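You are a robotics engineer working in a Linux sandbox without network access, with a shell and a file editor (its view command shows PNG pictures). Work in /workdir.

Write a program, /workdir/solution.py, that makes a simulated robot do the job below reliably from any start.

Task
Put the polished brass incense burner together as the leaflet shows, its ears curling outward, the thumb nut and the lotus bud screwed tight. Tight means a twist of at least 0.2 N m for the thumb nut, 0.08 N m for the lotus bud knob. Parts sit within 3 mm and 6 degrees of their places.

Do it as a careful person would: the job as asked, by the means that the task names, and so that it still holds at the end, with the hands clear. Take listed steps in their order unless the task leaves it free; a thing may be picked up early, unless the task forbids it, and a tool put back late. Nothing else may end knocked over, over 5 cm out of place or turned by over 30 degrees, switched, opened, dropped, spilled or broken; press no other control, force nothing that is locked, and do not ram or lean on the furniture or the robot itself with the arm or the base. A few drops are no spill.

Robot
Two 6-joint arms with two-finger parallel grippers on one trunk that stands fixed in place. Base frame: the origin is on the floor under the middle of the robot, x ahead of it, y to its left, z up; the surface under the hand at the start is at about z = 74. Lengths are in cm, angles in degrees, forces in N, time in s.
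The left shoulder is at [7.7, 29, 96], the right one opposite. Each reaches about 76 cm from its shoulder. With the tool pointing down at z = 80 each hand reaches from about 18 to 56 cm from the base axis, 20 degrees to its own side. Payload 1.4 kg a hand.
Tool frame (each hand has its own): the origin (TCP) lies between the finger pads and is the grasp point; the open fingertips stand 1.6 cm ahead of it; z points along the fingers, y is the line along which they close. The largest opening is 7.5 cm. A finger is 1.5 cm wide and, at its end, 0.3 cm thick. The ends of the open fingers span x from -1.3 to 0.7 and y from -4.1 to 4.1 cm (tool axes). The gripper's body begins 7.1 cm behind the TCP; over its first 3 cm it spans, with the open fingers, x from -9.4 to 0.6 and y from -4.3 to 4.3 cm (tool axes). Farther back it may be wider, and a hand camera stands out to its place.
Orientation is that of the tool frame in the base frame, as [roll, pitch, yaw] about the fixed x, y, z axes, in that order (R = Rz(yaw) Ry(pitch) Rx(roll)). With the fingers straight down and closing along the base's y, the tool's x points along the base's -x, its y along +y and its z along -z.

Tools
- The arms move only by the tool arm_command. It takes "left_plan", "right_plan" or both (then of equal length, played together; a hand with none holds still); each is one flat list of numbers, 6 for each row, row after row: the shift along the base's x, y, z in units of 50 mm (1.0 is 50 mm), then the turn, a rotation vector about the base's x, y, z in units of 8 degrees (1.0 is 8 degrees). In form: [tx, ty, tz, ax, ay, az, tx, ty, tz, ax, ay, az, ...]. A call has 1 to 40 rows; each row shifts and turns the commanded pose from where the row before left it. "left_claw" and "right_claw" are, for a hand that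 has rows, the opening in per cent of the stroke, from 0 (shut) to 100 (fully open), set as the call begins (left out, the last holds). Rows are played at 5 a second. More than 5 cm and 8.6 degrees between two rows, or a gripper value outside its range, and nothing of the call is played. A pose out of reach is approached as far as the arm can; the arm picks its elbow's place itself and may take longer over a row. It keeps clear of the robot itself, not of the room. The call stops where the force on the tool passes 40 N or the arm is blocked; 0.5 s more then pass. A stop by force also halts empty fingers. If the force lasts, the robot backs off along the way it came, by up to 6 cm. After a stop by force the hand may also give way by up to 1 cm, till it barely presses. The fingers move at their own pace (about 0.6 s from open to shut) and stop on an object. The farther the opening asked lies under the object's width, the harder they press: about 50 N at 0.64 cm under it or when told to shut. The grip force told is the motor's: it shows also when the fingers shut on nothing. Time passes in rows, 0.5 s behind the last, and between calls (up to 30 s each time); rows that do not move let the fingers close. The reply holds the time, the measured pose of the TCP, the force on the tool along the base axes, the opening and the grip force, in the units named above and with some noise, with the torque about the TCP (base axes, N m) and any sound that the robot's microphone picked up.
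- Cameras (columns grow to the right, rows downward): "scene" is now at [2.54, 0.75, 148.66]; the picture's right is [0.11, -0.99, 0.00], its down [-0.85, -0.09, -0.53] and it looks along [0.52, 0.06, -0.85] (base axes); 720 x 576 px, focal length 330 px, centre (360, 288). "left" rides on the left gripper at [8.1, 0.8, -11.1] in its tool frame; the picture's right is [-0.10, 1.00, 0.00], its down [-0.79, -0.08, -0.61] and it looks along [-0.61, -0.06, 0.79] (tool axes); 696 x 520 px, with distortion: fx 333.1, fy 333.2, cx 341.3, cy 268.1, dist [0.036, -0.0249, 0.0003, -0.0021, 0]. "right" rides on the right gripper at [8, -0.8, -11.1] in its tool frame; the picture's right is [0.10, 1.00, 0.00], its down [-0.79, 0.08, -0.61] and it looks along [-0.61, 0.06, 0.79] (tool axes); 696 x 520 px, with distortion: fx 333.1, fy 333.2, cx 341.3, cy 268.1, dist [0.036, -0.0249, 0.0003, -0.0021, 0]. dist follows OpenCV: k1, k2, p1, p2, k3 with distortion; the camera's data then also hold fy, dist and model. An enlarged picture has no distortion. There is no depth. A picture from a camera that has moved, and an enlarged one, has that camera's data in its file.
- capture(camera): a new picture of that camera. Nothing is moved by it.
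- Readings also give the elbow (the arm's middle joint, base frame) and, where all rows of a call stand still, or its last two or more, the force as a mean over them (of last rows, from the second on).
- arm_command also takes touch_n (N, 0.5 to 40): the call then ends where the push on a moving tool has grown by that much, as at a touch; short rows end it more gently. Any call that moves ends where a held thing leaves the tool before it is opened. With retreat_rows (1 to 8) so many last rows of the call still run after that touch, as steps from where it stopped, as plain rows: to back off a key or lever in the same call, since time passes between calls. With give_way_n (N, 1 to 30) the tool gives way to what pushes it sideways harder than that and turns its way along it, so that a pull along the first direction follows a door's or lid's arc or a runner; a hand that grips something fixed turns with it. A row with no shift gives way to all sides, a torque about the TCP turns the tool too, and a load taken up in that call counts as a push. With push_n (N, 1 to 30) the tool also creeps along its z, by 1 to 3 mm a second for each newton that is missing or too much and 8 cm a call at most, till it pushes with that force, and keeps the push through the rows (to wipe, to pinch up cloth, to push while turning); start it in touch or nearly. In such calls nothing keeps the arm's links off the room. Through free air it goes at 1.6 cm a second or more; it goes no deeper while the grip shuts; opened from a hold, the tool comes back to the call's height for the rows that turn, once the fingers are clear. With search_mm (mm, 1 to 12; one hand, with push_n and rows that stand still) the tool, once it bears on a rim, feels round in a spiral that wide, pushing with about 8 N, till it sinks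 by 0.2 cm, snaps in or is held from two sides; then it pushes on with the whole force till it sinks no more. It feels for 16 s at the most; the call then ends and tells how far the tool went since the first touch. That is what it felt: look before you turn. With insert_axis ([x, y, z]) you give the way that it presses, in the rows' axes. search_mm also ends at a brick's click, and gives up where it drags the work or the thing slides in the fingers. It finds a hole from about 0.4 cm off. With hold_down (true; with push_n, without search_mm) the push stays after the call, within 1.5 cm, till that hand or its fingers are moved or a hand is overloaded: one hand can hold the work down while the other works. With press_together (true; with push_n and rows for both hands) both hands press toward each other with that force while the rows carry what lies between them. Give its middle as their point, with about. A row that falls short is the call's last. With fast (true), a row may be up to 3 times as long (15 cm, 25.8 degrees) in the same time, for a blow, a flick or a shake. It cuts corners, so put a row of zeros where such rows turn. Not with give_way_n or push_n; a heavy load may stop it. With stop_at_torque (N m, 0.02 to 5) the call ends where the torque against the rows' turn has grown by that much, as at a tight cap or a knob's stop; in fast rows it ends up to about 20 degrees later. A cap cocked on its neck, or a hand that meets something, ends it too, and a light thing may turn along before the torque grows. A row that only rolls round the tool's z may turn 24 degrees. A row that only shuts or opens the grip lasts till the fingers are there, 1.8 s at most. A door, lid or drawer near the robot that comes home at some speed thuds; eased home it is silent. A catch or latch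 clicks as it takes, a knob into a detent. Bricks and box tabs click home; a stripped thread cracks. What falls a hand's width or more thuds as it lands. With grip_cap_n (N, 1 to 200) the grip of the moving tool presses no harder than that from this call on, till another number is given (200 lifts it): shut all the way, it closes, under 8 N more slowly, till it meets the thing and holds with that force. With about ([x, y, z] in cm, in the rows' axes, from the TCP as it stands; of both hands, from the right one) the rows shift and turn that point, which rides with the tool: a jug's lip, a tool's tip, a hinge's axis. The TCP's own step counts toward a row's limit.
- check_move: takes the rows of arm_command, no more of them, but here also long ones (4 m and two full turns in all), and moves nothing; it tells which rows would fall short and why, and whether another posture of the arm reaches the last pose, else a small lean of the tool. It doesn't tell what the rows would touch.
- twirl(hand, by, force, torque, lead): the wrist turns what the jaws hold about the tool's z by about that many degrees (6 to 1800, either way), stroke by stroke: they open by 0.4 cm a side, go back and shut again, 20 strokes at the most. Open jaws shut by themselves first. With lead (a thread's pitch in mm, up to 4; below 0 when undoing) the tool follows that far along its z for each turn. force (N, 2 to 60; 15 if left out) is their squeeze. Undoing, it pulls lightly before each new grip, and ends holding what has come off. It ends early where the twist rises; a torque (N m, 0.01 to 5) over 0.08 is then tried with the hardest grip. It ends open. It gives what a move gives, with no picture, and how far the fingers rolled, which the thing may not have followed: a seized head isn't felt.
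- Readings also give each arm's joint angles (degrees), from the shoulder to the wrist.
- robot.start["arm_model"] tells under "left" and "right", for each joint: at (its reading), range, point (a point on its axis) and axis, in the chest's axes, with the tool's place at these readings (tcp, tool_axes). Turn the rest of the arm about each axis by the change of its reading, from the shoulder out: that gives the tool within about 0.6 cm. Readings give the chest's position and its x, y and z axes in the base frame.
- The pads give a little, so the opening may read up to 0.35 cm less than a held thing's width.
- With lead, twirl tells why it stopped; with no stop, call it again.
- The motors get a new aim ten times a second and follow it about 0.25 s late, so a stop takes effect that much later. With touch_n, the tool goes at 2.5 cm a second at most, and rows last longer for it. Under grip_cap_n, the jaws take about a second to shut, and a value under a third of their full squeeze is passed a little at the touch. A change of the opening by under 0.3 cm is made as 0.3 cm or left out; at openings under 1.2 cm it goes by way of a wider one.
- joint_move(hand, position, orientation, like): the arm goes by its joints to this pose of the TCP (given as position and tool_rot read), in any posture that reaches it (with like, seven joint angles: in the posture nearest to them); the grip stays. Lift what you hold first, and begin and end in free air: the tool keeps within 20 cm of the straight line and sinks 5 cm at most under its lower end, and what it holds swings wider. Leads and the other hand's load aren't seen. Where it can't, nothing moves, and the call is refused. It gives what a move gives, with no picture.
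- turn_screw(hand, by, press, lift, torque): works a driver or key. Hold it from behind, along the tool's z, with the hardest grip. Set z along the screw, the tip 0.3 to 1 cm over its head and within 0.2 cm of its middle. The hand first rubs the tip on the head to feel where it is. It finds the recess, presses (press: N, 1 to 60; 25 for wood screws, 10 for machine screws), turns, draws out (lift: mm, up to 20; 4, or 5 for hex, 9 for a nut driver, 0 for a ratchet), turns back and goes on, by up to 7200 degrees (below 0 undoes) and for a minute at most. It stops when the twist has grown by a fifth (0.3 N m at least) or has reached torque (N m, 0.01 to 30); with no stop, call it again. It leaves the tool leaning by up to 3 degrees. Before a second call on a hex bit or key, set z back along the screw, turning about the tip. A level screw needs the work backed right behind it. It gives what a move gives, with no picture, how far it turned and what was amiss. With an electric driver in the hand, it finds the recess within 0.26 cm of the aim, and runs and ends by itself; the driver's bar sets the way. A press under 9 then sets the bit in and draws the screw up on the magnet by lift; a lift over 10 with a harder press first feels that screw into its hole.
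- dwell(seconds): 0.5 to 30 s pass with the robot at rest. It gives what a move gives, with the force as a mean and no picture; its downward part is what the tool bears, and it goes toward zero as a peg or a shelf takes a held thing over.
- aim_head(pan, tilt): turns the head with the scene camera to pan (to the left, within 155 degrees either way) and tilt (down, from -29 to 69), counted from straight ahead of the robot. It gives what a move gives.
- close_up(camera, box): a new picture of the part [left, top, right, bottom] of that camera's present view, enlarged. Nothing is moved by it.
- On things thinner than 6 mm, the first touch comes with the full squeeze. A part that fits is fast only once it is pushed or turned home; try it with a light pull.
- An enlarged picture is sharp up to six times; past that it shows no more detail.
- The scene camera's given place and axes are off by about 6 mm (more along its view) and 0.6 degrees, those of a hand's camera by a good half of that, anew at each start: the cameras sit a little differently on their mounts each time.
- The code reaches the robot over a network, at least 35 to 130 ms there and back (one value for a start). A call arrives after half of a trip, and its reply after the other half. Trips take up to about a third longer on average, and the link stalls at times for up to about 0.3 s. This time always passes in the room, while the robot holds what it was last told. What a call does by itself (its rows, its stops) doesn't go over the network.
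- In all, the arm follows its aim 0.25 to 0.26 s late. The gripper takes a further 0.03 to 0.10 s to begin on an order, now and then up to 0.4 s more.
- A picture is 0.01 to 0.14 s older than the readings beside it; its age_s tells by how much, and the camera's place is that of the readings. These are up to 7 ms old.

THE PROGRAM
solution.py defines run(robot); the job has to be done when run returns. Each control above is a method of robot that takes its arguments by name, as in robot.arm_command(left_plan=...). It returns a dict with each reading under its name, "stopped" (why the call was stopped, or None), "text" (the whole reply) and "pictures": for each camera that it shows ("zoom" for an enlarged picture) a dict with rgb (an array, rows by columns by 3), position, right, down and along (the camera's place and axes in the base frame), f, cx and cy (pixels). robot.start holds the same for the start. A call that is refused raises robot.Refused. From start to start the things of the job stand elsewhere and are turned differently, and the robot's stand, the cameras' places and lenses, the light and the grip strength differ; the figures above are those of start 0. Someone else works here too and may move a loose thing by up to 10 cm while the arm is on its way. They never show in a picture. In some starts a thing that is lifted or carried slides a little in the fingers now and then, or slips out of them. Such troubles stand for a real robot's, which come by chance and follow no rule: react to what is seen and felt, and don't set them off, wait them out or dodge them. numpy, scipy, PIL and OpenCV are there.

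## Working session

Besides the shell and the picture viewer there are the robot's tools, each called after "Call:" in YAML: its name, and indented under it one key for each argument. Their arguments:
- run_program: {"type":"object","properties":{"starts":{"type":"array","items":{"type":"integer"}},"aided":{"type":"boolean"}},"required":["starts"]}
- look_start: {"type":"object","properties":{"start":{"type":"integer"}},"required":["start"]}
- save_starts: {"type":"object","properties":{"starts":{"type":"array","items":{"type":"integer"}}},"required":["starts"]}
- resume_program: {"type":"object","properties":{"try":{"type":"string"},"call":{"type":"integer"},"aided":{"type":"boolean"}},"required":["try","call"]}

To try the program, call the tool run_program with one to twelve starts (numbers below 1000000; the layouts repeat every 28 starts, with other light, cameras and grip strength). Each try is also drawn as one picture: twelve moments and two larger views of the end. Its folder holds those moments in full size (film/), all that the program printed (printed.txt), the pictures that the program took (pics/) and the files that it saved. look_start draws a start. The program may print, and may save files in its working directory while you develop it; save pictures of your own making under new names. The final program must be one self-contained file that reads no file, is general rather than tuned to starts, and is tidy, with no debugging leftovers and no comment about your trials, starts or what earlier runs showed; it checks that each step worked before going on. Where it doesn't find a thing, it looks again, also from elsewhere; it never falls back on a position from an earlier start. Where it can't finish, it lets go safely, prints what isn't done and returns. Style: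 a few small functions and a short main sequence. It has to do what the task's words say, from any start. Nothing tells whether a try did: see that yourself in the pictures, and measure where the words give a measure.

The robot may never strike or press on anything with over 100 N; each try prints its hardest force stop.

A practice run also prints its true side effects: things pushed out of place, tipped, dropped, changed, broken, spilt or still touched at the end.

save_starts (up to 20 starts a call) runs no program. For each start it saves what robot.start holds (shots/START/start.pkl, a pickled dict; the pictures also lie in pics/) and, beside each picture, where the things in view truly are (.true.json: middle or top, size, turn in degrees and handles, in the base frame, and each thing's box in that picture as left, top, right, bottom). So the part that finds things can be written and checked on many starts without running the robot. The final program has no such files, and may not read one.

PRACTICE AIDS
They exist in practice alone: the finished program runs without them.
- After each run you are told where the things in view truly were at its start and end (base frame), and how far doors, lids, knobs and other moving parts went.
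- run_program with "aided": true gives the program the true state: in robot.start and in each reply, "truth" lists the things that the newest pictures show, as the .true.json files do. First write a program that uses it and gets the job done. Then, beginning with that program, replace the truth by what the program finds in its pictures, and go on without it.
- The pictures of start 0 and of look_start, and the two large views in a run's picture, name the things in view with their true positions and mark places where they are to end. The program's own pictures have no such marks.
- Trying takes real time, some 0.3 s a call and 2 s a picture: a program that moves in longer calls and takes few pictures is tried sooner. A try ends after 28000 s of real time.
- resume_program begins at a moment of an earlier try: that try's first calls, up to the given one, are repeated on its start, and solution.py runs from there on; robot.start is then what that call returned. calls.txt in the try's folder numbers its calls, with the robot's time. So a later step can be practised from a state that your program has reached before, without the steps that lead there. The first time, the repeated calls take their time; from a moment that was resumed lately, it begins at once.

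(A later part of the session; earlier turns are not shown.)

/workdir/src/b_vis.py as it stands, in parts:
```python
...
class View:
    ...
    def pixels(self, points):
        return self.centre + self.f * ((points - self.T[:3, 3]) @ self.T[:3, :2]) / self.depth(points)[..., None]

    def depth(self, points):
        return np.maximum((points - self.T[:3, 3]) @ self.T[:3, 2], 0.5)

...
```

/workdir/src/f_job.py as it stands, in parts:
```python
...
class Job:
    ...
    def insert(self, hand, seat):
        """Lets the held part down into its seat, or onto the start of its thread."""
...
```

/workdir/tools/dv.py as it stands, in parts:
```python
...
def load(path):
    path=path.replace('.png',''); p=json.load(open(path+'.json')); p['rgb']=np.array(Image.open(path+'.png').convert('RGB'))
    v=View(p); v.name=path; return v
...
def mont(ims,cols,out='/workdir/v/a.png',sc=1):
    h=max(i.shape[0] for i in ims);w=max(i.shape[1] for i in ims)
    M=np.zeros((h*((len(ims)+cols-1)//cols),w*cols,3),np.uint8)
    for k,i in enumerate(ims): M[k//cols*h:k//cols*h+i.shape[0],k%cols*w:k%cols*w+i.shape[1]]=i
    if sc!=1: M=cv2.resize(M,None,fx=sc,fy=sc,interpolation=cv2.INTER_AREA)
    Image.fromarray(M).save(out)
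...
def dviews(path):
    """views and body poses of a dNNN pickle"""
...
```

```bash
    def see_grasp(self, hand, view):
        """Finds how the held part lies in the fingers, which it may have slid or swung in."""
        part, tool = hand.held, view.fingers.T
        swings = [tool @ pose(PAD * Z, turn(Y, angle)) @ pose(-PAD * Z) @ inv(hand.grasp) for angle in (0, -6, 6, -14, 14)]
        tries = []
        for part.T in [swings[0], *likeliest(view, part, swings, [view.fingers], 1)[:2]]:
            tries.append((*fit([view], [part], {part: doubt(0.3, 0.3, 4, 4)}, [view.fingers], (14, 8, 4)), part.T))
        dbg('   grasp', np.round([t[0] for t in tries], 2), level=2)  # dbg
        hand.grasp = inv(max(tries, key=lambda t: t[0] + 0.04 * (t is tries[0]))[1]) @ tool

    def observe(self, hand, part, radius):
        """Finds the part, held over the burner or standing on it, in the pictures of both hands."""
        helper, before = self.other(hand), hand.pose()
        if hand.held:
            hand.check_grip(part)
            part.T = before @ inv(hand.grasp)
        points = np.concatenate([part.cloud(), part.base.cloud()])
        own, side = hand.picture(points, radius), helper.picture(np.concatenate([points, self.plinth.cloud()]), radius)
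        rest = [Body(body.mesh, body.T) for body in self.built if body not in (part, part.base)]
        old = hand.grasp  # dbg
        if hand.held:
            self.see_grasp(hand, own)
        seen = [register(own, [part.base, *rest], [part], radius)]
        if hand.held:
            part.T = own.fingers.T @ inv(hand.grasp)
        seen.append(register(side, [part.base, *rest], [part, own.fingers], max(radius, 2.5)))
        loose = {own: doubt(1, 1, 3, 3), side: doubt(1, 1, 3, 3), part: doubt(0.3, 0.3, 3, 3)}
        loose.update({body: doubt(0.1, 0.1, 0.5, 2) for body in rest})
        shown = fit([own, side], [part, part.base, *rest], loose, [own.fingers, side.fingers], (14, 8, 4, 2.5))
        dbg_view('observe ' + part.name, [own, side], [part, part.base, *rest], [own.fingers])  # dbg
        dbg('observe', np.round(seen, 2), np.round(shown, 2), 'jump', dd(before, own.fingers.T), 'slid', dd(inv(old), inv(own.fingers.T) @ part.T) if hand.held else '')  # dbg
        if min(seen) < 0.5 or shown[0] < 0.4:
            raise Trouble(f"the {'burner' if min(seen) < 0.5 else part.name} is not seen where it should be")
        hand.learn(own)
        helper.learn(side)
        if hand.held:
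            hand.grasp = inv(part.T) @ hand.pose()

    # Taking and setting down

    def pick(self, part):
        """Grips the part with the hand that is better placed. Gives the plan."""
        plan = self.plan(part, self.hands)
        hand, helper = plan.hand, self.other(plan.hand)
        if self.built and norm((part.middle() - self.plinth.middle())[:2]) > 12 > 0 and (part.middle()[0] > 40 or part.middle()[1] * helper.base[1] < 0):
            self.watch(helper)
        else:
            self.park(helper)
        hand.grip(opening(part))
        for _ in range(4):
            self.travel(hand, backed(plan.start @ plan.grasp, 5.5))
            self.look(hand, part)
            plan = self.plan(part, [hand])
            off = difference(hand.pose(), backed(plan.start @ plan.grasp, 5.5))
            if norm(off[:3]) < 2.5 and norm(off[3:]) < 0.25:
                break
        else:
            raise Trouble(f"the hand doesn't come to rest over the {part.name}")
        part.T = plan.start
        hand.reach(backed(part.T @ plan.grasp, 2.5), 0.4)
        self.look(hand, part, 1.2)
        hand.reach(part.T @ plan.grasp, 0.2)
        hand.grip(0)
        dbg('grip', part.name, hand.gap, hand.reply[hand.side + '_gripper_force'], dd(part.T @ plan.grasp, hand.pose()))  # dbg
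        hand.check_grip(part)
        if part.mesh is not part.shape:
            self.holders.append(Body(Mesh(HOLDER), part.T))
        part.mesh = part.shape
        hand.take(part, plan.grasp)
        return plan

    def lift(self, hand, height):
        hand.move(hand.line(raised(hand.pose(), height)), 1)
        dbg('lift', hand.gap, np.degrees(hand.droop - hand.empty_droop))  # dbg
        hand.check_grip(hand.held)

    def release(self, hand):
        """Lets go of a part that has come to rest, and draws back."""
        part, T = hand.held, hand.pose()
        part.T = T @ inv(hand.grasp)
        hand.unload()
        hand.move([T], gain=0)
        hand.grip(part.width + 1.2)
        hand.move(hand.line(backed(hand.pose(), 5.5)), 1.5)

    def lower(self, hand, seat, depth, searches):
        """Lets the held part down till it is depth cm over the seat. Where it catches, feels round in widening circles."""
        stuck, above = 0, hand.height(seat)
        while above > depth + 0.1 and stuck <= searches:
            T = raised(seat, above - 0.3 - 0.1 * stuck if stuck else max(above - 1.2, depth - 0.4))
            k = np.arange(30 if stuck else 3)[:, None]
            circles = np.hstack([np.cos(0.5 * k), np.sin(0.5 * k), 0 * k, 0 * k, 0 * k, 0.12 * np.sin(0.7 * k)])
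            circles *= 0.14 * stuck * np.minimum(1, np.minimum(k, k[::-1]) / 8)
            hand.jiggle([*hand.paced(hand.line(T @ hand.grasp), 0.2), *(hand.aim_for(nudged(T, step) @ hand.grasp) for step in circles)])
            before, above = above, hand.height(seat)
            dbg('   lower', stuck, dd(seat, hand.pose() @ inv(hand.grasp)), hand.gap)  # dbg
            stuck = stuck + 1 if before - above < 0.18 else 0

    def put_down(self, hand, goal):
        """Sets the held part down on the table."""
        part = hand.held
        self.travel(hand, raised(goal @ hand.grasp, 3))
        self.lower(hand, goal, -3, 0)
        self.release(hand)
        part.T = pose(np.r_[part.T[:2, 3] - goal[:2, 3], 0]) @ goal
        if goal[2, 2] > 0.9:
            part.T = levelled(part.T, TABLE)
        self.look(hand, part, 2.5)

    def fetch(self, part):
        """Gets the part into a hand in a grasp that suits its seat, setting it down and gripping anew on the way if need be."""
        for _ in range(6):
            plan = self.pick(part)
            self.lift(plan.hand, 4)
            if plan.regrips == 0:
                return plan
            self.put_down(plan.hand, plan.goal)
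        raise Trouble(f"no grip on the {part.name} suits its seat")

    # Building

    def bring_plinth(self):
        """Slides the plinth to where both hands reach over it, bearing most of its weight."""
        plan = self.pick(self.plinth)
        hand, start = plan.hand, self.plinth.T
        for T in (pose([WORK[0, 3], *start[1:3, 3]], start[:3, :3]), WORK):
            for _ in range(2):
                hand.move(hand.line(T @ hand.grasp), 1.2, gain=0)
            dbg('drag', dd(T @ hand.grasp, hand.pose()))  # dbg
        self.release(hand)
        self.plinth.T = levelled(self.plinth.T, TABLE)
        self.look(hand, self.plinth)
        miss = difference(self.plinth.T, WORK)
        if norm(miss[:2]) > 3 or abs(miss[5]) > 0.2:
            raise Trouble("the plinth isn't where the hands reach over it")

    def align(self, hand, seat):
        """Brings the held part just over its seat."""
        part = hand.held
        goal = raised(seat, part.entry + 0.7)
        for _ in range(4):
            hand.reach(goal @ hand.grasp, 0.15)
            self.observe(hand, part, 1.2)
            miss = difference(part.T, goal)
            dbg('   miss', miss[:3], np.degrees(miss[3:]))  # dbg
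            if norm(miss[:3]) < 0.4 and norm(miss[3:]) < 0.04:
                return hand.reach(raised(goal, -0.3) @ hand.grasp, 0.1)
        raise Trouble(f"the {part.name} doesn't stay over its place")

    def insert(self, hand, seat):
        """Lets the held part down into its seat, or onto the start of its thread."""
        part = hand.held
        depth = THREAD if part.twist else 0
        for searches in (2, 3, 4):
            self.align(hand, seat)
            self.lower(hand, seat, depth, searches)
            self.observe(hand, part, 0.8)
            dbg('   seated', dd(seat, part.T), dbg_truth(self, part))  # dbg
            if (part.T - seat)[2, 3] < depth + min(0.3, (part.entry - depth) / 2):
                return
            hand.move(hand.line(raised(seat, part.entry + 1.5) @ hand.grasp), 0.5, gain=0)
        raise Trouble(f"the {part.name} doesn't go in")

    def sweep(self, hand, seat):
        """Turns the held part in the air to learn what keeps it on its axis through a stroke.
        Gives the joint aims for an angle of the stroke, a height over the seat and a push."""
        part, stations, extra, push = hand.held, (STROKE, STROKE / 2, 0), [], []
        for angle in stations:
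            T = raised(spun(seat, [-angle])[0], part.entry + 1.5)
            hand.move([T @ hand.grasp])
            self.observe(hand, part, 1.5)
            extra.append(hand.aim_for(T @ hand.grasp) - hand.angles(T @ hand.grasp))
        grasp, extra = hand.grasp, np.polyfit(stations, extra, 2)

        def aim(angle, height, press=0):
            T = raised(spun(seat, [-angle])[0], height) @ grasp
            return hand.angles(T) + np.polyval(extra, angle) + hand.bearing(T, apply(inv(grasp), 0 * Z), -press)
        return aim

    def stroke(self, hand, part, aim, height, degrees, twist):
        """Grips, presses, turns and lets go. Gives how far it turned before the twist stopped it."""
        press = part.press if height < THREAD / 2 else LIGHT
        hand.play([aim(0, height)] * 4, gap=0)
        hand.check_grip(part)
        hand.play([aim(0, height, share * press) for share in (0.4, 0.8, 1)])
        angles = np.linspace(0, degrees, int(degrees / 7.2) + 1)
        if hand.play([aim(angle, height, press) for angle in angles], stop_at_torque=twist):
            degrees = min(degrees - 1, degrees - np.degrees(aim(degrees, height) - hand.aim)[5])
        dbg('   stroke', round(height, 2), round(degrees), hand.reply[hand.side + '_ft_force'], hand.reply[hand.side + '_torque'], hand.gap, dbg_truth(self, part))  # dbg
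        hand.play([aim(degrees, height)] * 2)
        hand.play([aim(degrees, height + up) for up in (0, 0, 0, 0.9, 1.8)], gap=part.width + 1.2)
        hand.play([aim(angle, height + 1.8) for angle in np.linspace(degrees, 0, int(abs(degrees) / 18) + 2)], fast=True)
        return degrees

    def screw(self, hand, seat, aim):
        """Turns the held part down its thread till its twist stops two strokes running, then gives it a firm last turn."""
        part, height, stops = hand.held, hand.height(seat), 0
        hand.unload()
        for count in range(1, 25):
            degrees = self.stroke(hand, part, aim, height, *((45, 1.5 * part.twist) if stops == 2 else (STROKE, part.twist)))
            if stops == 2:
                return hand.move(hand.line(backed(hand.pose(), 3.5)), 1.5)
            stops = stops + 1 if degrees < (60 if stops else STROKE) else 0
            height = max(0, height - PITCH * degrees / 360)
            if count % 8 == 0:
                part.T = raised(seat, height)
                self.observe(hand, part, 1)
                height = max(0, (part.T - seat)[2, 3])
                dbg('   height', dd(seat, part.T))  # dbg
                if height > THREAD - 0.2:
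                    raise Trouble(f"the {part.name} doesn't take the thread")
            hand.settle([aim(0, height + up) for up in (1.8, 1.2, 0.6, 0)])
        raise Trouble(f"the {part.name} doesn't get tight")

    def confirm(self, hand, part, seat):
        """Checks that the part, let go, sits in its seat."""
        self.observe(hand, part, 1.5)
        miss = difference(seat, part.T)
        dbg('   confirm', dd(seat, part.T), dbg_truth(self, part))  # dbg
        if norm(miss[:2]) > 0.3 or miss[2] > 0.25 or norm(miss[3:5]) > 0.1:
            raise Trouble(f"the {part.name} doesn't sit in its place")
        part.T = seat

    def install(self, part):
        plan = self.fetch(part)
        hand, seat = plan.hand, plan.goal
        self.watch(self.other(hand))
        self.travel(hand, raised(seat, part.entry + 2.5) @ hand.grasp)
        self.observe(hand, part, 4)
        aim = self.sweep(hand, seat) if part.twist else None
        self.insert(hand, seat)
        if part.twist:
            self.screw(hand, seat, aim)
        else:
            self.release(hand)
        part.T = seat
        self.confirm(hand, part, seat)
E
sed -i 's/^Plan = namedtuple/STROKE = 190  # degrees that a part is screwed at one grip\nPITCH, THREAD = 0.1, 0.7  # of both threads: a turn, and how high a part sits on its stud before it takes\nPlan = namedtuple/' src/e_plan.py
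python3 - <<'E'
s=open('/workdir/src/d_arm.py').read()
a=s.index("    def bearing("); b=s.index("    def shake(")
s=s[:a]+'''    def bearing(self, T, point, load):
        """What the joint aims need on top to bear a load (N) that hangs at a point of the tool's frame."""
        return self.jacobian(self.joints(T)).T @ np.r_[Z, np.cross(T[:3, :3] @ point, Z)] * load / 100 / STIFFNESS

    def aim_for(self, T):
        """The joint aims that bring the tool to T under its load."""
        extra = self.bearing(T, apply(inv(self.grasp), self.held.shape.middle), self.held.weight) if self.held else 0
        return np.clip(self.joints(T) + self.droop + extra, *LIMITS)

'''+s[b:]
s=s.replace("self.held, self.grasp, self.load, self.empty_droop = part, grasp, part.weight, self.droop.copy()","self.held, self.grasp, self.empty_droop = part, grasp, self.droop.copy()")
s=s.replace("self.held, self.load, self.droop = None, 0.0, self.empty_droop","self.held, self.droop = None, self.empty_droop")
s=s.replace("self.held, self.grasp, self.load, self.empty_droop = None, None, 0.0, np.zeros(6)","self.held, self.grasp, self.empty_droop = None, None, np.zeros(6)")
open('/workdir/src/d_arm.py','w').write(s)
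s=open('/workdir/src/f_job.py').read()
s=s.replace("part, stations, extra, push = hand.held, (STROKE, STROKE / 2, 0), [], []","part, stations, extra = hand.held, (STROKE, STROKE / 2, 0), []")
s=s.replace("""        if self.built and norm((part.middle() - self.plinth.middle())[:2]) > 12 > 0 and (part.middle()[0] > 40 or part.middle()[1] * helper.base[1] < 0):
            self.watch(helper)
        else:
            self.park(helper)
""","""        if self.built and norm((part.middle() - self.lookout(helper)[:3, 3])[:2]) > 22:
            self.watch(helper)
        else:
            self.park(helper)
""")
s=s.replace('''    def watch(self, hand):
        """Puts the hand beside the burner, its camera looking across at it."""
        side = np.sign(hand.base[1])
        T = aimed(self.plinth.T[:3, 3] + [4, 22 * side, 21], -93 * side, 45)
        if norm(difference(hand.pose(), T)[:3]) > 2.5:
            self.travel(hand, T)
''','''    def lookout(self, hand):
        """The hand's pose beside the burner in which its camera looks across at it."""
        side = np.sign(hand.base[1])
        return aimed(self.plinth.T[:3, 3] + [4, 22 * side, 21], -93 * side, 45)

    def watch(self, hand):
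        if norm(difference(hand.pose(), self.lookout(hand))[:3]) > 2.5:
            self.travel(hand, self.lookout(hand))
''')
open('/workdir/src/f_job.py','w').write(s)
E
cat > tools/tplan.py <<'E'
import sys; sys.path.insert(0,'/workdir/tools')
from dv import *
class R: pass
def mkjob(n,upto):
    r=R(); r.start=pickle.load(open(f'/workdir/shots/{n}/start.pkl','rb')); job=Job(r)
    for p,T in zip(job.parts,pickle.load(open(f'/workdir/cache/parts{n}.pkl','rb'))):
        p.T=T; p.mesh=p.rests[0][0]
    job.spots=[p for p in np.mgrid[26:48:5,-50:51:5,TABLE:TABLE+1].reshape(3,-1).T if (p[0]<37 or p[1]<-38) and -46<p[1]<46]
    if upto: job.parts[0].T=WORK; job.built=[job.parts[0]]
    for p in job.parts[1:upto]:
        if p.mesh is not p.shape: job.holders.append(Body(Mesh(HOLDER),p.T))
        p.T=min(job.seats(p),key=lambda T:norm(difference(T,p.T)[3:])); p.mesh=p.shape; job.built.append(p)
    for h in job.hands:
        h.read=job.lookout(h) if upto else aimed([26,44*np.sign(h.base[1]),98],30*np.sign(h.base[1])); h.aim=h.angles(h.read)
    return job
def chain(job,p):
    for _ in range(5):
        t=time.time()
        try: plan=job.plan(p,job.hands)
        except Trouble as e: print('   ',e); return
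        if time.time()-t>3: print(f'    {time.time()-t:.1f}s')
        if plan.regrips==0: return
        p.T=levelled(plan.goal,TABLE) if plan.goal[2,2]>.9 else plan.goal
if __name__=='__main__':
  for k in map(int,sys.argv[1].split(',')):
    for n in (map(int,sys.argv[2].split(',')) if len(sys.argv)>2 else range(12)):
        job=mkjob(n,k); p=job.parts[k]; print(n,p.middle().round(),p.T[:3,2].round(1),end=' '); chain(job,p)
E
export OMP_NUM_THREADS=1; (python3 tools/tplan.py 0,1,2,6 > /tmp/a.txt 2>&1 &  python3 tools/tplan.py 3,4,7 > /tmp/b.txt 2>&1; wait); cat /tmp/a.txt /tmp/b.txt | sed 's/array//g; s/  */ /g; s/\.,/,/g'
```

```text
0 [53. 8. 79.] [0. 0. 1.] plan plinth [1.2, -1.0] left 0 (([-24, 60, 41, 64, -1, -5.]), ([-59, 40, 77, 62, -15, -86.]), ([27.8, -5.3, 74. ]), ([0, 0, 1.]))
1 [54. 14. 79.] [0. 0. 1.] plan plinth [1.2, -1.0] left 0 (([-19, 59, 43, 67, -10, -44.]), ([-59, 40, 77, 62, -15, -85.]), ([27.8, -5.3, 74. ]), ([0, 0, 1.]))
2 [53. 6. 79.] [0. 0. 1.] plan plinth [1.2, -1.0] left 0 (([-28, 57, 48, 56, -5, -16.]), ([-61, 40, 78, 62, -20, -88.]), ([27.8, -5.3, 74. ]), ([0, 0, 1.]))
3 [52. 18. 79.] [-0. -0. 1.] plan plinth [1.2, -1.0] left 0 (([-15, 54, 53, 63, -5, -22.]), ([-57, 40, 77, 62, -10, -83.]), ([27.8, -5.3, 74. ]), ([0, 0, 1.]))
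4 [51. 15. 79.] [ 0. -0. 1.] plan plinth [1.2, -1.0] left 0 (([-17, 54, 52, 66, -5, -30.]), ([-56, 40, 77, 62, -10, -83.]), ([27.8, -5.3, 74. ]), ([0, 0, 1.]))
5 [52. 8. 79.] [-0. -0. 1.] plan plinth [1.2, 1.2] left 0 (([-26, 57, 45, 65, -10, -39.]), ([-59, 40, 77, 62, -15, -85.]), ([27.8, -5.3, 74. ]), ([0, 0, 1.]))
6 [51. 3. 79.] [-0. -0. 1.] plan plinth [1.2, 1.2] right 0 (([38, 60, 42, 56, 11, 26.]), ([ 51, 15, 119, 23, 10, 22.]), ([27.8, -5.3, 74. ]), ([0, 0, 1.]))
7 [50. 16. 79.] [ 0. -0. 1.] plan plinth [1.2, -1.0] left 0 (([-16, 57, 46, 73, -3, -29.]), ([-54, 41, 76, 62, -5, -81.]), ([27.8, -5.3, 74. ]), ([0, 0, 1.]))
8 [53. 2. 80.] [-0. 0. 1.] plan plinth [1.2, 0.43] left 0 (([-31, 55, 50, 51, -4, -9.]), ([-63, 40, 78, 62, -25, -90.]), ([27.8, -5.3, 74. ]), ([0, 0, 1.]))
9 [54. 9. 79.] [-0. 0. 1.] plan plinth [1.2, -1.0] left 0 (([-24, 57, 48, 56, -7, -20.]), ([-61, 40, 78, 62, -20, -88.]), ([27.8, -5.3, 74. ]), ([0, 0, 1.]))
10 [53. 14. 79.] [ 0. -0. 1.] plan plinth [1.2, -1.0] left 0 (([-19, 54, 51, 61, -4, -16.]), ([-59, 40, 77, 62, -15, -85.]), ([27.8, -5.3, 74. ]), ([0, 0, 1.]))
11 [54. 3. 79.] [-0. -0. 1.] plan plinth [1.2, 1.2] right 0 (([37, 58, 49, 41, 16, 25.]), ([ 53, 11, 129, 8, 15, 22.]), ([27.8, -5.3, 74. ]), ([0, 0, 1.]))
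0 [36. 35. 77.] [-0.2 -0. 1. ] plan stem [1.2, -1.0] left 0 (([ 7, 14, 122, 32, 10, 78.]), ([-59, 40, 77, 55, 6, 33.]), ([27.8 , -5.3 , 76.07]), ([0, 0, 1.]))
1 [39. 32. 77.] [-0. 0. 1.] plan stem [1.2, -1.0] left 0 (([ -4, 27, 104, 49, 0, 82.]), ([-54, 46, 67, 67, 0, -51.]), ([27.8 , -5.3 , 76.07]), ([0, 0, 1.]))
2 [37. 29. 77.] [-0.2 -0. 1. ] plan stem [1.2, 1.2] left 0 (([ -2, 14, 123, 30, 14, 78.]), ([-58, 36, 84, 46, 5, 19.]), ([27.8 , -5.3 , 76.07]), ([0, 0, 1.]))
3 [47. 48. 77.] [ 0. -0. 1.] plan stem [1.2, -1.0] left 0 (([24, 47, 68, 62, 14, 79.]), ([-58, 39, 78, 60, 15, 80.]), ([27.8 , -5.3 , 76.07]), ([0, 0, 1.]))
4 [41. 40. 77.] [ 0. -0. 1.] plan stem [1.2, -1.0] left 0 (([13, 32, 94, 53, 10, 80.]), ([-60, 40, 77, 59, 9, 63.]), ([27.8 , -5.3 , 76.07]), ([0, 0, 1.]))
5 [36. 36. 76.] [-0. -0. 1.] plan stem [1.2, -1.0] left 0 (([ 3, 25, 107, 47, -0, 69.]), ([-64, 45, 69, 66, 0, 59.]), ([27.8 , -5.3 , 76.07]), ([0, 0, 1.]))
6 [42. 23. 77.] [ 0. -0. 1.] plan stem [1.2, 1.19] left 0 (([-11, 33, 92, 57, 15, 91.]), ([-59, 37, 81, 53, -12, -55.]), ([27.8 , -5.3 , 76.07]), ([0, 0, 1.]))
7 [42. 42. 77.] [ 0. -0. 1.] plan stem [1.2, -1.0] left 0 (([15, 36, 88, 56, 4, 80.]), ([-54, 40, 76, 63, -5, -81.]), ([27.8 , -5.3 , 76.07]), ([0, 0, 1.]))
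8 [41. 33. 77.] [-0. -0. 1.] plan stem [1.2, -1.0] left 0 (([ 2, 30, 98, 50, 9, 78.]), ([-60, 40, 77, 61, 10, 78.]), ([27.8 , -5.3 , 76.07]), ([0, 0, 1.]))
9 [42. 33. 77.] [-0. -0. 1.] plan stem [1.2, -1.0] left 0 (([-0, 32, 95, 53, 5, 86.]), ([-56, 44, 71, 62, -3, -38.]), ([27.8 , -5.3 , 76.07]), ([0, 0, 1.]))
10 [40. 37. 77.] [-0. -0. 1.] plan stem [1.2, -1.0] left 0 (([ 12, 28, 100, 49, 14, 77.]), ([-58, 37, 81, 52, 11, 49.]), ([27.8 , -5.3 , 76.07]), ([0, 0, 1.]))
11 [42. 34. 77.] [ 0. -0. 1.] plan stem [1.2, -1.0] left 0 (([ 9, 30, 96, 51, 19, 80.]), ([-58, 32, 91, 37, 2, 5.]), ([27.8 , -5.3 , 76.07]), ([0, 0, 1.]))
0 [55. 42. 78.] [-0. 0. 1.] plan bowl [1.2, -1.0] left 0 (([13, 48, 59, 69, 15, 73.]), ([-59, 24, 85, 67, 15, 78.]), ([27.8 , -5.3 , 80.05]), ([0, 0, 1.]))
1 [54. 45. 78.] [-0. 0. 1.] plan bowl [1.2, -1.0] left 0 (([18, 47, 62, 68, 20, 78.]), ([-64, 35, 70, 61, -14, -45.]), ([27.8 , -5.3 , 80.05]), ([0, 0, 1.]))
2 [54. 31. 78.] [-0. 0. 1.] plan bowl [1.2, -1.0] left 0 (([ 3, 42, 70, 65, 20, 80.]), ([-65, 28, 81, 52, -6, -16.]), ([27.8 , -5.3 , 80.05]), ([0, 0, 1.]))
3 [58. 42. 78.] [-0. -0. 1.] plan bowl [1.2, -1.0] left 0 (([15, 52, 53, 68, 23, 72.]), ([-66, 28, 82, 49, -13, -31.]), ([27.8 , -5.3 , 80.05]), ([0, 0, 1.]))
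4 [55. 37. 79.] [-0. -0. 1.] plan bowl [1.2, -1.0] left 0 (([ 6, 46, 62, 71, 10, 83.]), ([-64, 37, 66, 68, -3, -16.]), ([27.8 , -5.3 , 80.05]), ([0, 0, 1.]))
5 [55. 30. 79.] [-0. -0. 1.] plan bowl [1.2, -1.0] left 0 (([ 3, 42, 69, 64, 25, 80.]), ([-66, 24, 87, 44, -7, -16.]), ([27.8 , -5.3 , 80.05]), ([0, 0, 1.]))
6 [60. 29. 79.] [-0. -0. 1.] plan bowl [1.2, -1.0] left 0 (([ 0, 54, 48, 70, 23, 72.]), ([-54, 24, 87, 66, 25, 83.]), ([27.8 , -5.3 , 80.05]), ([0, 0, 1.]))
7 [62. 45. 78.] [0.3 0. 0.9] plan bowl [1.2, -1.0] left 0 (([12, 59, 41, 50, 7, 11.]), ([-60, 7, 123, 1, 14, 12.]), ([27.8 , -5.3 , 80.05]), ([0, 0, 1.]))
8 [55. 35. 78.] [-0. -0. 1.] plan bowl [1.2, -1.0] left 0 (([ 1, 47, 63, 68, 3, 80.]), ([-62, 25, 85, 70, 5, 91.]), ([27.8 , -5.3 , 80.05]), ([0, 0, 1.]))
9 [59. 27. 78.] [-0. -0. 1.] plan bowl [1.2, -1.0] left 0 (([-2, 54, 48, 75, 20, 85.]), ([-65, 26, 85, 50, -1, -2.]), ([27.8 , -5.3 , 80.05]), ([0, 0, 1.]))
10 [55. 36. 79.] [-0. -0. 1.] plan bowl [1.2, -1.0] left 0 (([ 5, 46, 62, 71, 10, 86.]), ([-64, 37, 65, 68, -3, -16.]), ([27.8 , -5.3 , 80.05]), ([0, 0, 1.]))
11 [56. 31. 79.] [-0. -0. 1.] plan bowl [1.2, -1.0] left 0 (([-1, 46, 62, 71, 10, 85.]), ([-64, 35, 70, 66, -0, -1.]), ([27.8 , -5.3 , 80.05]), ([0, 0, 1.]))
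0 [ 43. -12. 78.] [0. 0. 1.] plan lid [1.2, 1.19] right 0 (([ 21, 42, 75, 67, -25, -98.]), ([ 49, 1, 107, 47, 3, 7.]), ([27.8 , -5.3 , 85.95]), ([0, 0, 1.]))
1 [46. -7. 77.] [0. 0. 1.] plan lid [1.2, 1.2] right 0 (([ 27, 52, 57, 73, -25, -94.]), ([ 49, 1, 107, 47, 3, 7.]), ([27.8 , -5.3 , 85.95]), ([0, 0, 1.]))
2 [ 47. -11. 77.] [ 0. -0. 1.] plan lid [1.2, 1.2] right 0 (([ 20, 50, 62, 71, -25, -94.]), ([ 49, 1, 107, 47, 3, 7.]), ([27.8 , -5.3 , 85.95]), ([0, 0, 1.]))
3 [48. -0. 77.] [ 0. -0. 1.] plan lid [1.2, 1.2] left 0 (([-26, 59, 50, 62, 44, 76.]), ([-57, 6, 111, 19, 4, 4.]), ([27.8 , -5.3 , 85.95]), ([0, 0, 1.]))
4 [44. -7. 77.] [ 0. -0. 1.] plan lid [1.2, 1.2] right 0 (([ 26, 48, 64, 70, -26, -93.]), ([ 49, 1, 107, 47, 3, 7.]), ([27.8 , -5.3 , 85.95]), ([0, 0, 1.]))
5 [42. -9. 78.] [ 0. -0. 1.] plan lid [1.2, 1.2] right 0 (([ 27, 42, 75, 66, -20, -96.]), ([ 49, 5, 101, 54, 2, 7.]), ([27.8 , -5.3 , 85.95]), ([0, 0, 1.]))
6 [ 42. -23. 78.] [ 0. -0. 1.] plan lid [0.92, 1.2] right 0 (([ 6, 34, 89, 61, -25, -97.]), ([ 49, 1, 107, 47, 3, 7.]), ([27.8 , -5.3 , 85.95]), ([0, 0, 1.]))
7 [48. -6. 77.] [ 0. -0. 1.] plan lid [1.2, 1.2] right 0 (([ 35, 55, 52, 74, -1, -100.]), ([48, 24, 78, 79, 0, 6.]), ([27.8 , -5.3 , 85.95]), ([0, 0, 1.]))
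8 [ 42. -15. 78.] [-0. 0. 1.] plan lid [1.2, 1.19] right 0 (([ 18, 35, 84, 63, -24, -98.]), ([ 49, 1, 107, 47, 3, 7.]), ([27.8 , -5.3 , 85.95]), ([0, 0, 1.]))
9 [ 43. -11. 77.] [0. 0. 1.] plan lid [1.2, 1.2] right 0 (([ 22, 42, 76, 65, -25, -95.]), ([ 49, 1, 107, 47, 3, 7.]), ([27.8 , -5.3 , 85.95]), ([0, 0, 1.]))
10 [40. -6. 77.] [-0.1 -0. 1. ] plan lid [1.2, 1.17] left 0 (([-38, 55, 56, 66, 40, 90.]), ([-57, 6, 111, 19, 4, 4.]), ([27.8 , -5.3 , 85.95]), ([0, 0, 1.]))
11 [ 47. -16. 78.] [ 0. -0. 1.] plan lid [1.2, 1.2] right 0 (([ 14, 45, 70, 66, -25, -90.]), ([ 49, 1, 107, 47, 3, 7.]), ([27.8 , -5.3 , 85.95]), ([0, 0, 1.]))
0 [ 51. -24. 76.] [0. 0. 1.] plan thumb nut [-1.0, 0.69] right 0 (([ 13, 51, 65, 64, 0, -96.]), ([ 56, 18, 99, 63, 0, -91.]), ([27.8, -5.3, 82.5]), ([0, 0, 1.]))
1 [ 51. -20. 76.] [0. 0. 1.] plan thumb nut [-1.0, 0.69] right 0 (([ 19, 53, 62, 66, 1, -94.]), ([ 56, 18, 99, 63, 0, -91.]), ([27.8, -5.3, 82.5]), ([0, 0, 1.]))
2 [ 46. -32. 76.] [ 0. -0. -1.] plan thumb nut [-1.0, -1.0, -1.0, -1.0, -1.0, -1.0, -1.0, -1.0] left 0 None
 the thumb nut can't be reached
3 [ 51. -14. 76.] [-0. 0. 1.] plan thumb nut [-1.0, 0.69] right 0 (([ 26, 56, 55, 69, 1, -89.]), ([ 56, 18, 99, 63, 0, -91.]), ([27.8, -5.3, 82.5]), ([0, 0, 1.]))
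4 [ 50. -18. 76.] [ 0. -0. 1.] plan thumb nut [-1.0, 0.69] right 0 (([ 21, 52, 62, 66, -0, -90.]), ([ 56, 18, 99, 63, 0, -91.]), ([27.8, -5.3, 82.5]), ([0, 0, 1.]))
5 [ 53. -21. 76.] [ 0. -0. 1.] plan thumb nut [-1.0, 0.33, -1.0, 1.2] right 1 (([10, 39, 93, 14, -4, -4.]), ([-24, 27, 111, 15, -2, -3.]), ([ 40.81, -44.93, 74.11]), ([ 0.13, -0.05, 0.99]))
 4.2s
plan thumb nut [-1.0, 0.69] right 0 (([ -17, 36, 94, 50, 0, -102.]), ([ 56, 18, 99, 63, 0, -91.]), ([27.8, -5.3, 82.5]), ([0, 0, 1.]))
6 [ 50. -33. 76.] [ 0. -0. 1.] plan thumb nut [-1.0, 0.69] right 0 (([ -3, 60, 48, 73, -1, -11.]), ([ 56, 18, 99, 63, 0, -91.]), ([27.8, -5.3, 82.5]), ([0, 0, 1.]))
7 [ 52. -17. 76.] [0. 0. 1.] plan thumb nut [-1.0, 0.64] right 0 (([ 21, 57, 53, 72, -0, -108.]), ([ 56, 18, 99, 63, 0, -91.]), ([27.8, -5.3, 82.5]), ([0, 0, 1.]))
8 [ 47. -30. 76.] [ 0. -0. 1.] plan thumb nut [-1.0, 0.69] right 0 (([ 6, 41, 84, 56, -1, -99.]), ([ 56, 18, 99, 63, 0, -91.]), ([27.8, -5.3, 82.5]), ([0, 0, 1.]))
9 [ 51. -21. 76.] [0. 0. 1.] plan thumb nut [-1.0, 0.69] right 0 (([ 17, 52, 64, 65, 0, -102.]), ([ 56, 18, 99, 63, 0, -91.]), ([27.8, -5.3, 82.5]), ([0, 0, 1.]))
10 [ 52. -20. 76.] [ 0. -0. 1.] plan thumb nut [-1.0, 0.69] right 0 (([ 17, 54, 59, 67, -1, -98.]), ([ 56, 18, 99, 63, 0, -91.]), ([27.8, -5.3, 82.5]), ([0, 0, 1.]))
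11 [ 53. -30. 76.] [-0. -0. 1.] plan thumb nut [-1.0, 0.69] right 0 (([ 5, 53, 61, 66, -1, -93.]), ([ 56, 18, 99, 63, 0, -91.]), ([27.8, -5.3, 82.5]), ([0, 0, 1.]))
0 [ 58. -21. 78.] [ 0. -0. 1.] plan first ear [-1.0, 0.98] right 0 (([ -7, 67, 40, 58, -51, 7.]), ([ 8, 18, 102, 59, -51, -11.]), ([ 30.85, -11.29, 83.02]), ([0, 0, 1.]))
1 [58. -8. 78.] [-0. 0.1 1. ] plan first ear [1.15, 0.72] left 0 (([-27, 59, 68, -4, 20, -54.]), ([-71, -14, 144, 6, -41, -97.]), ([24.75, 0.69, 83.02]), ([0, 0, 1.]))
2 [ 57. -11. 78.] [-0. 0. 1.] plan first ear [1.15, 1.2] left 0 (([-30, 61, 64, -2, 17, -55.]), ([-71, -14, 144, 6, -41, -97.]), ([24.75, 0.69, 83.02]), ([0, 0, 1.]))
3 [58. -9. 78.] [-0. -0.1 1. ] plan first ear [-1.0, 1.16] right 0 (([ 6, 69, 38, 51, -49, 19.]), ([ 9, 23, 96, 67, -50, -16.]), ([ 30.85, -11.29, 83.02]), ([0, 0, 1.]))
4 [ 56. -15. 78.] [ 0. -0.1 1. ] plan first ear [-1.0, 1.17] right 0 (([ -0, 62, 52, 47, -50, 18.]), ([ 9, 23, 96, 67, -50, -16.]), ([ 30.85, -11.29, 83.02]), ([0, 0, 1.]))
5 [ 57. -11. 78.] [0. 0. 1.] plan first ear [1.15, 0.33] left 0 (([-30, 63, 59, 1, 19, -54.]), ([-71, -14, 144, 6, -41, -97.]), ([24.75, 0.69, 83.02]), ([0, 0, 1.]))
6 [ 57. -20. 78.] [0. 0. 1.] plan first ear [1.16, 1.2] right 0 (([ 29, 54, 73, 16, 56, -13.]), ([84, 35, 80, 71, 62, 40.]), ([24.75, 0.69, 83.02]), ([0, 0, 1.]))
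7 [58. -5. 78.] [0. 0. 1.] plan first ear [1.16, 1.02] left 0 (([-24, 57, 69, -3, 22, -52.]), ([-71, -14, 144, 6, -41, -97.]), ([24.75, 0.69, 83.02]), ([0, 0, 1.]))
8 [ 59. -16. 78.] [0. 0. 1.] plan first ear [1.15, 1.13] left 0 (([-34, 71, 41, 11, 13, -59.]), ([-71, -14, 144, 6, -41, -97.]), ([24.75, 0.69, 83.02]), ([0, 0, 1.]))
9 [ 58. -19. 78.] [-0. -0. 1.] plan first ear [-1.0, 0.98] right 0 (([ -5, 66, 43, 55, -51, 8.]), ([ 8, 18, 102, 59, -51, -11.]), ([ 30.85, -11.29, 83.02]), ([0, 0, 1.]))
10 [ 57. -15. 78.] [ 0. -0.1 1. ] plan first ear [-1.0, 0.98] right 0 (([ -0, 63, 49, 47, -50, 15.]), ([ 8, 18, 102, 59, -51, -11.]), ([ 30.85, -11.29, 83.02]), ([0, 0, 1.]))
11 [ 58. -25. 78.] [ 0. -0.1 1. ] plan first ear [-1.0, 0.82] right 0 (([-11, 65, 46, 54, -53, 4.]), ([ 7, 14, 109, 50, -52, -7.]), ([ 30.85, -11.29, 83.02]), ([0, 0, 1.]))
0 [ 59. -33. 76.] [-1. 0.1 0.1] plan lotus bud [-1.0, -1.0, -1.0, 0.17, -1.0, 0.17, -1.0, 0.17] right 1 (([-4, 46, 93, -7, -0, -0.]), ([-16, 55, 85, 77, 24, -28.]), ([ 25.74, -45.1 , 74.15]), ([0.13, 0.05, 0.99]))
plan lotus bud [-1.0, 1.18] right 0 (([-27, 17, 128, 36, 0, -92.]), ([ 56, 13, 87, 80, 0, -91.]), ([27.8 , -5.3 , 90.73]), ([0, 0, 1.]))
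1 [ 42. -16. 76.] [0.5 0.9 0.1] plan lotus bud [-1.0, -1.0, -1.0, -1.0, -1.0, 1.01] right 2 (([ 20, 36, 95, 36, -11, -39.]), ([61, 66, 37, 64, 0, 1.]), ([30. , 13.27, 75.28]), ([0.5 , 0.87, 0.03]))
plan lotus bud [-1.0, -1.0, 1.01, -1.0] left 1 (([ -5, 46, 102, 51, 34, -59.]), ([-40, 26, 125, -13, 0, 0.]), ([35.79, 5.18, 74.15]), ([ 0.11, -0.09, 0.99]))
plan lotus bud [0.56, 1.19] right 0 (([ 55, 52, 66, 63, 0, -100.]), ([ 56, 13, 87, 80, 0, -91.]), ([27.8 , -5.3 , 90.73]), ([0, 0, 1.]))
2 [ 45. -21. 76.] [1. 0. 0.] plan lotus bud [-1.0, -1.0, -1.0, -1.0, -1.0, 1.01] right 2 (([12, 59, 55, 74, -1, 9.]), ([-21, 30, 111, 45, -5, 39.]), ([ 30. , -33.27, 75.28]), ([ 0.5 , -0.87, 0.03]))
plan lotus bud [-1.0, -1.0, -1.0, 1.01] right 1 (([-28, 55, 83, 76, -19, 26.]), ([-24, 25, 127, -14, -3, -3.]), ([ 40.74, -44.9 , 74.15]), ([ 0.13, -0.05, 0.99]))
plan lotus bud [-1.0, 1.19] right 0 (([ -17, 36, 95, 49, 0, -102.]), ([ 56, 13, 87, 80, 0, -91.]), ([27.8 , -5.3 , 90.73]), ([0, 0, 1.]))
3 [ 43. -10. 76.] [-0.7 -0.7 0.1] plan lotus bud [-1.0, -1.0, -1.0, 0.23, -1.0, 0.23, -1.0, 0.23] right 1 (([ 25, 32, 122, -21, -12, -11.]), ([-16, 55, 85, 77, 24, -28.]), ([ 25.74, -45.1 , 74.15]), ([0.13, 0.05, 0.99]))
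plan lotus bud [-1.0, 1.19] right 0 (([-27, 17, 128, 36, 0, -92.]), ([ 56, 13, 87, 80, 0, -91.]), ([27.8 , -5.3 , 90.73]), ([0, 0, 1.]))
4 [ 41. -19. 76.] [-0.8 0.5 0.1] plan lotus bud [-1.0, -1.0, 0.08, 0.13, 0.08, 0.13, 0.08, 0.13] right 1 (([ 39, 38, 118, 10, 37, -112.]), ([-24, 25, 122, -5, -2, -3.]), ([ 40.74, -44.9 , 74.15]), ([ 0.13, -0.05, 0.99]))
 3.0s
plan lotus bud [-1.0, 1.19] right 0 (([ -17, 36, 95, 49, 0, -102.]), ([ 56, 13, 87, 80, 0, -91.]), ([27.8 , -5.3 , 90.73]), ([0, 0, 1.]))
5 [ 45. -21. 76.] [-0.9 -0.5 0.1] plan lotus bud [-1.0, -1.0, -1.0, -1.0, -1.0, -1.0, -1.0, -1.0] left 0 None
 the lotus bud can't be reached
6 [ 46. -35. 76.] [0.3 0.9 0.1] plan lotus bud [-1.0, -1.0, -1.0, 1.18] right 1 (([ 9, 62, 60, 75, 28, -57.]), ([-24, 25, 127, -14, -3, -3.]), ([ 40.74, -44.9 , 74.15]), ([ 0.13, -0.05, 0.99]))
 3.2s
plan lotus bud [-1.0, 1.18] right 0 (([ -17, 36, 95, 49, 0, -102.]), ([ 56, 12, 87, 80, 0, -91.]), ([27.8 , -5.3 , 90.73]), ([0, 0, 1.]))
7 [ 46. -15. 76.] [0.5 0.9 0.1] plan lotus bud [-1.0, -1.0, -1.0, -1.0, -1.0, 1.01] right 2 (([ 19, 42, 83, 40, -12, -41.]), ([61, 66, 37, 64, 0, 1.]), ([30. , 13.27, 75.28]), ([0.5 , 0.87, 0.03]))
 3.7s
plan lotus bud [-1.0, -1.0, 1.01, -1.0] left 1 (([ -5, 46, 102, 51, 34, -59.]), ([-40, 26, 125, -13, 0, 0.]), ([35.79, 5.18, 74.15]), ([ 0.11, -0.09, 0.99]))
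 3.3s
plan lotus bud [0.55, 1.18] right 0 (([ 55, 52, 66, 63, 0, -100.]), ([ 56, 13, 87, 80, 0, -91.]), ([27.8 , -5.3 , 90.73]), ([0, 0, 1.]))
8 [ 53. -22. 76.] [ 1. -0.1 0.1] plan lotus bud [-1.0, -1.0, -1.0, -1.0, -1.0, 1.01] right 2 (([ 9, 60, 49, 63, 2, 13.]), ([66, 66, 38, 69, 1, 6.]), ([25. , 13.27, 75.28]), ([0.5 , 0.87, 0.03]))
 3.8s
plan lotus bud [-1.0, -1.0, 1.01, -1.0] left 1 (([ -6, 40, 115, 43, 34, -60.]), ([-40, 26, 125, -13, 0, 0.]), ([35.79, 5.18, 74.15]), ([ 0.11, -0.09, 0.99]))
 3.2s
plan lotus bud [0.56, 1.19] right 0 (([ 55, 52, 66, 63, 0, -100.]), ([ 56, 13, 87, 80, 0, -91.]), ([27.8 , -5.3 , 90.73]), ([0, 0, 1.]))
9 [ 54. -14. 76.] [-1. 0.1 0.1] plan lotus bud [-1.0, -1.0, 0.02, 0.02, 0.02, 0.02, 0.02, 0.02] right 1 (([25, 44, 96, -4, 23, 22.]), ([-16, 55, 85, 77, 24, -28.]), ([ 25.74, -45.1 , 74.15]), ([0.13, 0.05, 0.99]))
 3.4s
plan lotus bud [-1.0, 1.19] right 0 (([-27, 17, 128, 36, 0, -92.]), ([ 56, 13, 87, 80, 0, -91.]), ([27.8 , -5.3 , 90.73]), ([0, 0, 1.]))
10 [ 45. -21. 76.] [-0.4 -0.9 0.1] plan lotus bud [-1.0, -1.0, -1.0, 0.34, -1.0, 0.34, -1.0, 0.34] right 1 (([ 1, 34, 110, 10, -42, -55.]), ([-16, 55, 84, 77, 24, -28.]), ([ 25.74, -45.1 , 74.15]), ([0.13, 0.05, 0.99]))
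 3.7s
plan lotus bud [-1.0, 1.19] right 0 (([-27, 17, 128, 36, 0, -92.]), ([ 56, 13, 87, 80, 0, -91.]), ([27.8 , -5.3 , 90.73]), ([0, 0, 1.]))
11 [ 45. -24. 76.] [-1. 0.2 0.1] plan lotus bud [-1.0, -1.0, -1.0, -1.0, -1.0, -1.0, -1.0, -1.0] left 0 None
 the lotus bud can't be reached
```

```bash
cd /workdir; export OMP_NUM_THREADS=1; python3 - <<'E'
import sys; sys.path.insert(0,'tools')
from dv import *
vs,b=dviews('runs/021_start13/d009'); v1=vs[1]
vs,b=dviews('runs/021_start13/d004'); v2=vs[1]
sc=load('shots/13/pics/000_scene')
ims=[]
for v,fl in ((v1,1),(v2,1),(sc,0)):
    im=v.rgb.astype(np.uint8).copy()
    for (x,z),c in (((15.6,88),(255,0,0)),((17,83),(0,255,255)),((19,76),(255,255,0))):
        P=np.array([(x,y,z) for y in np.arange(-60,60,1.)]); ok=v.depth(P)>5
        for p in v.pixels(P[ok]): cv2.circle(im,tuple(int(t) for t in p),1,c,-1)
    ims.append(im[::-1,::-1] if fl else im)
mont(ims,3,sc=0.9)
E
```

```text
(no output)
```

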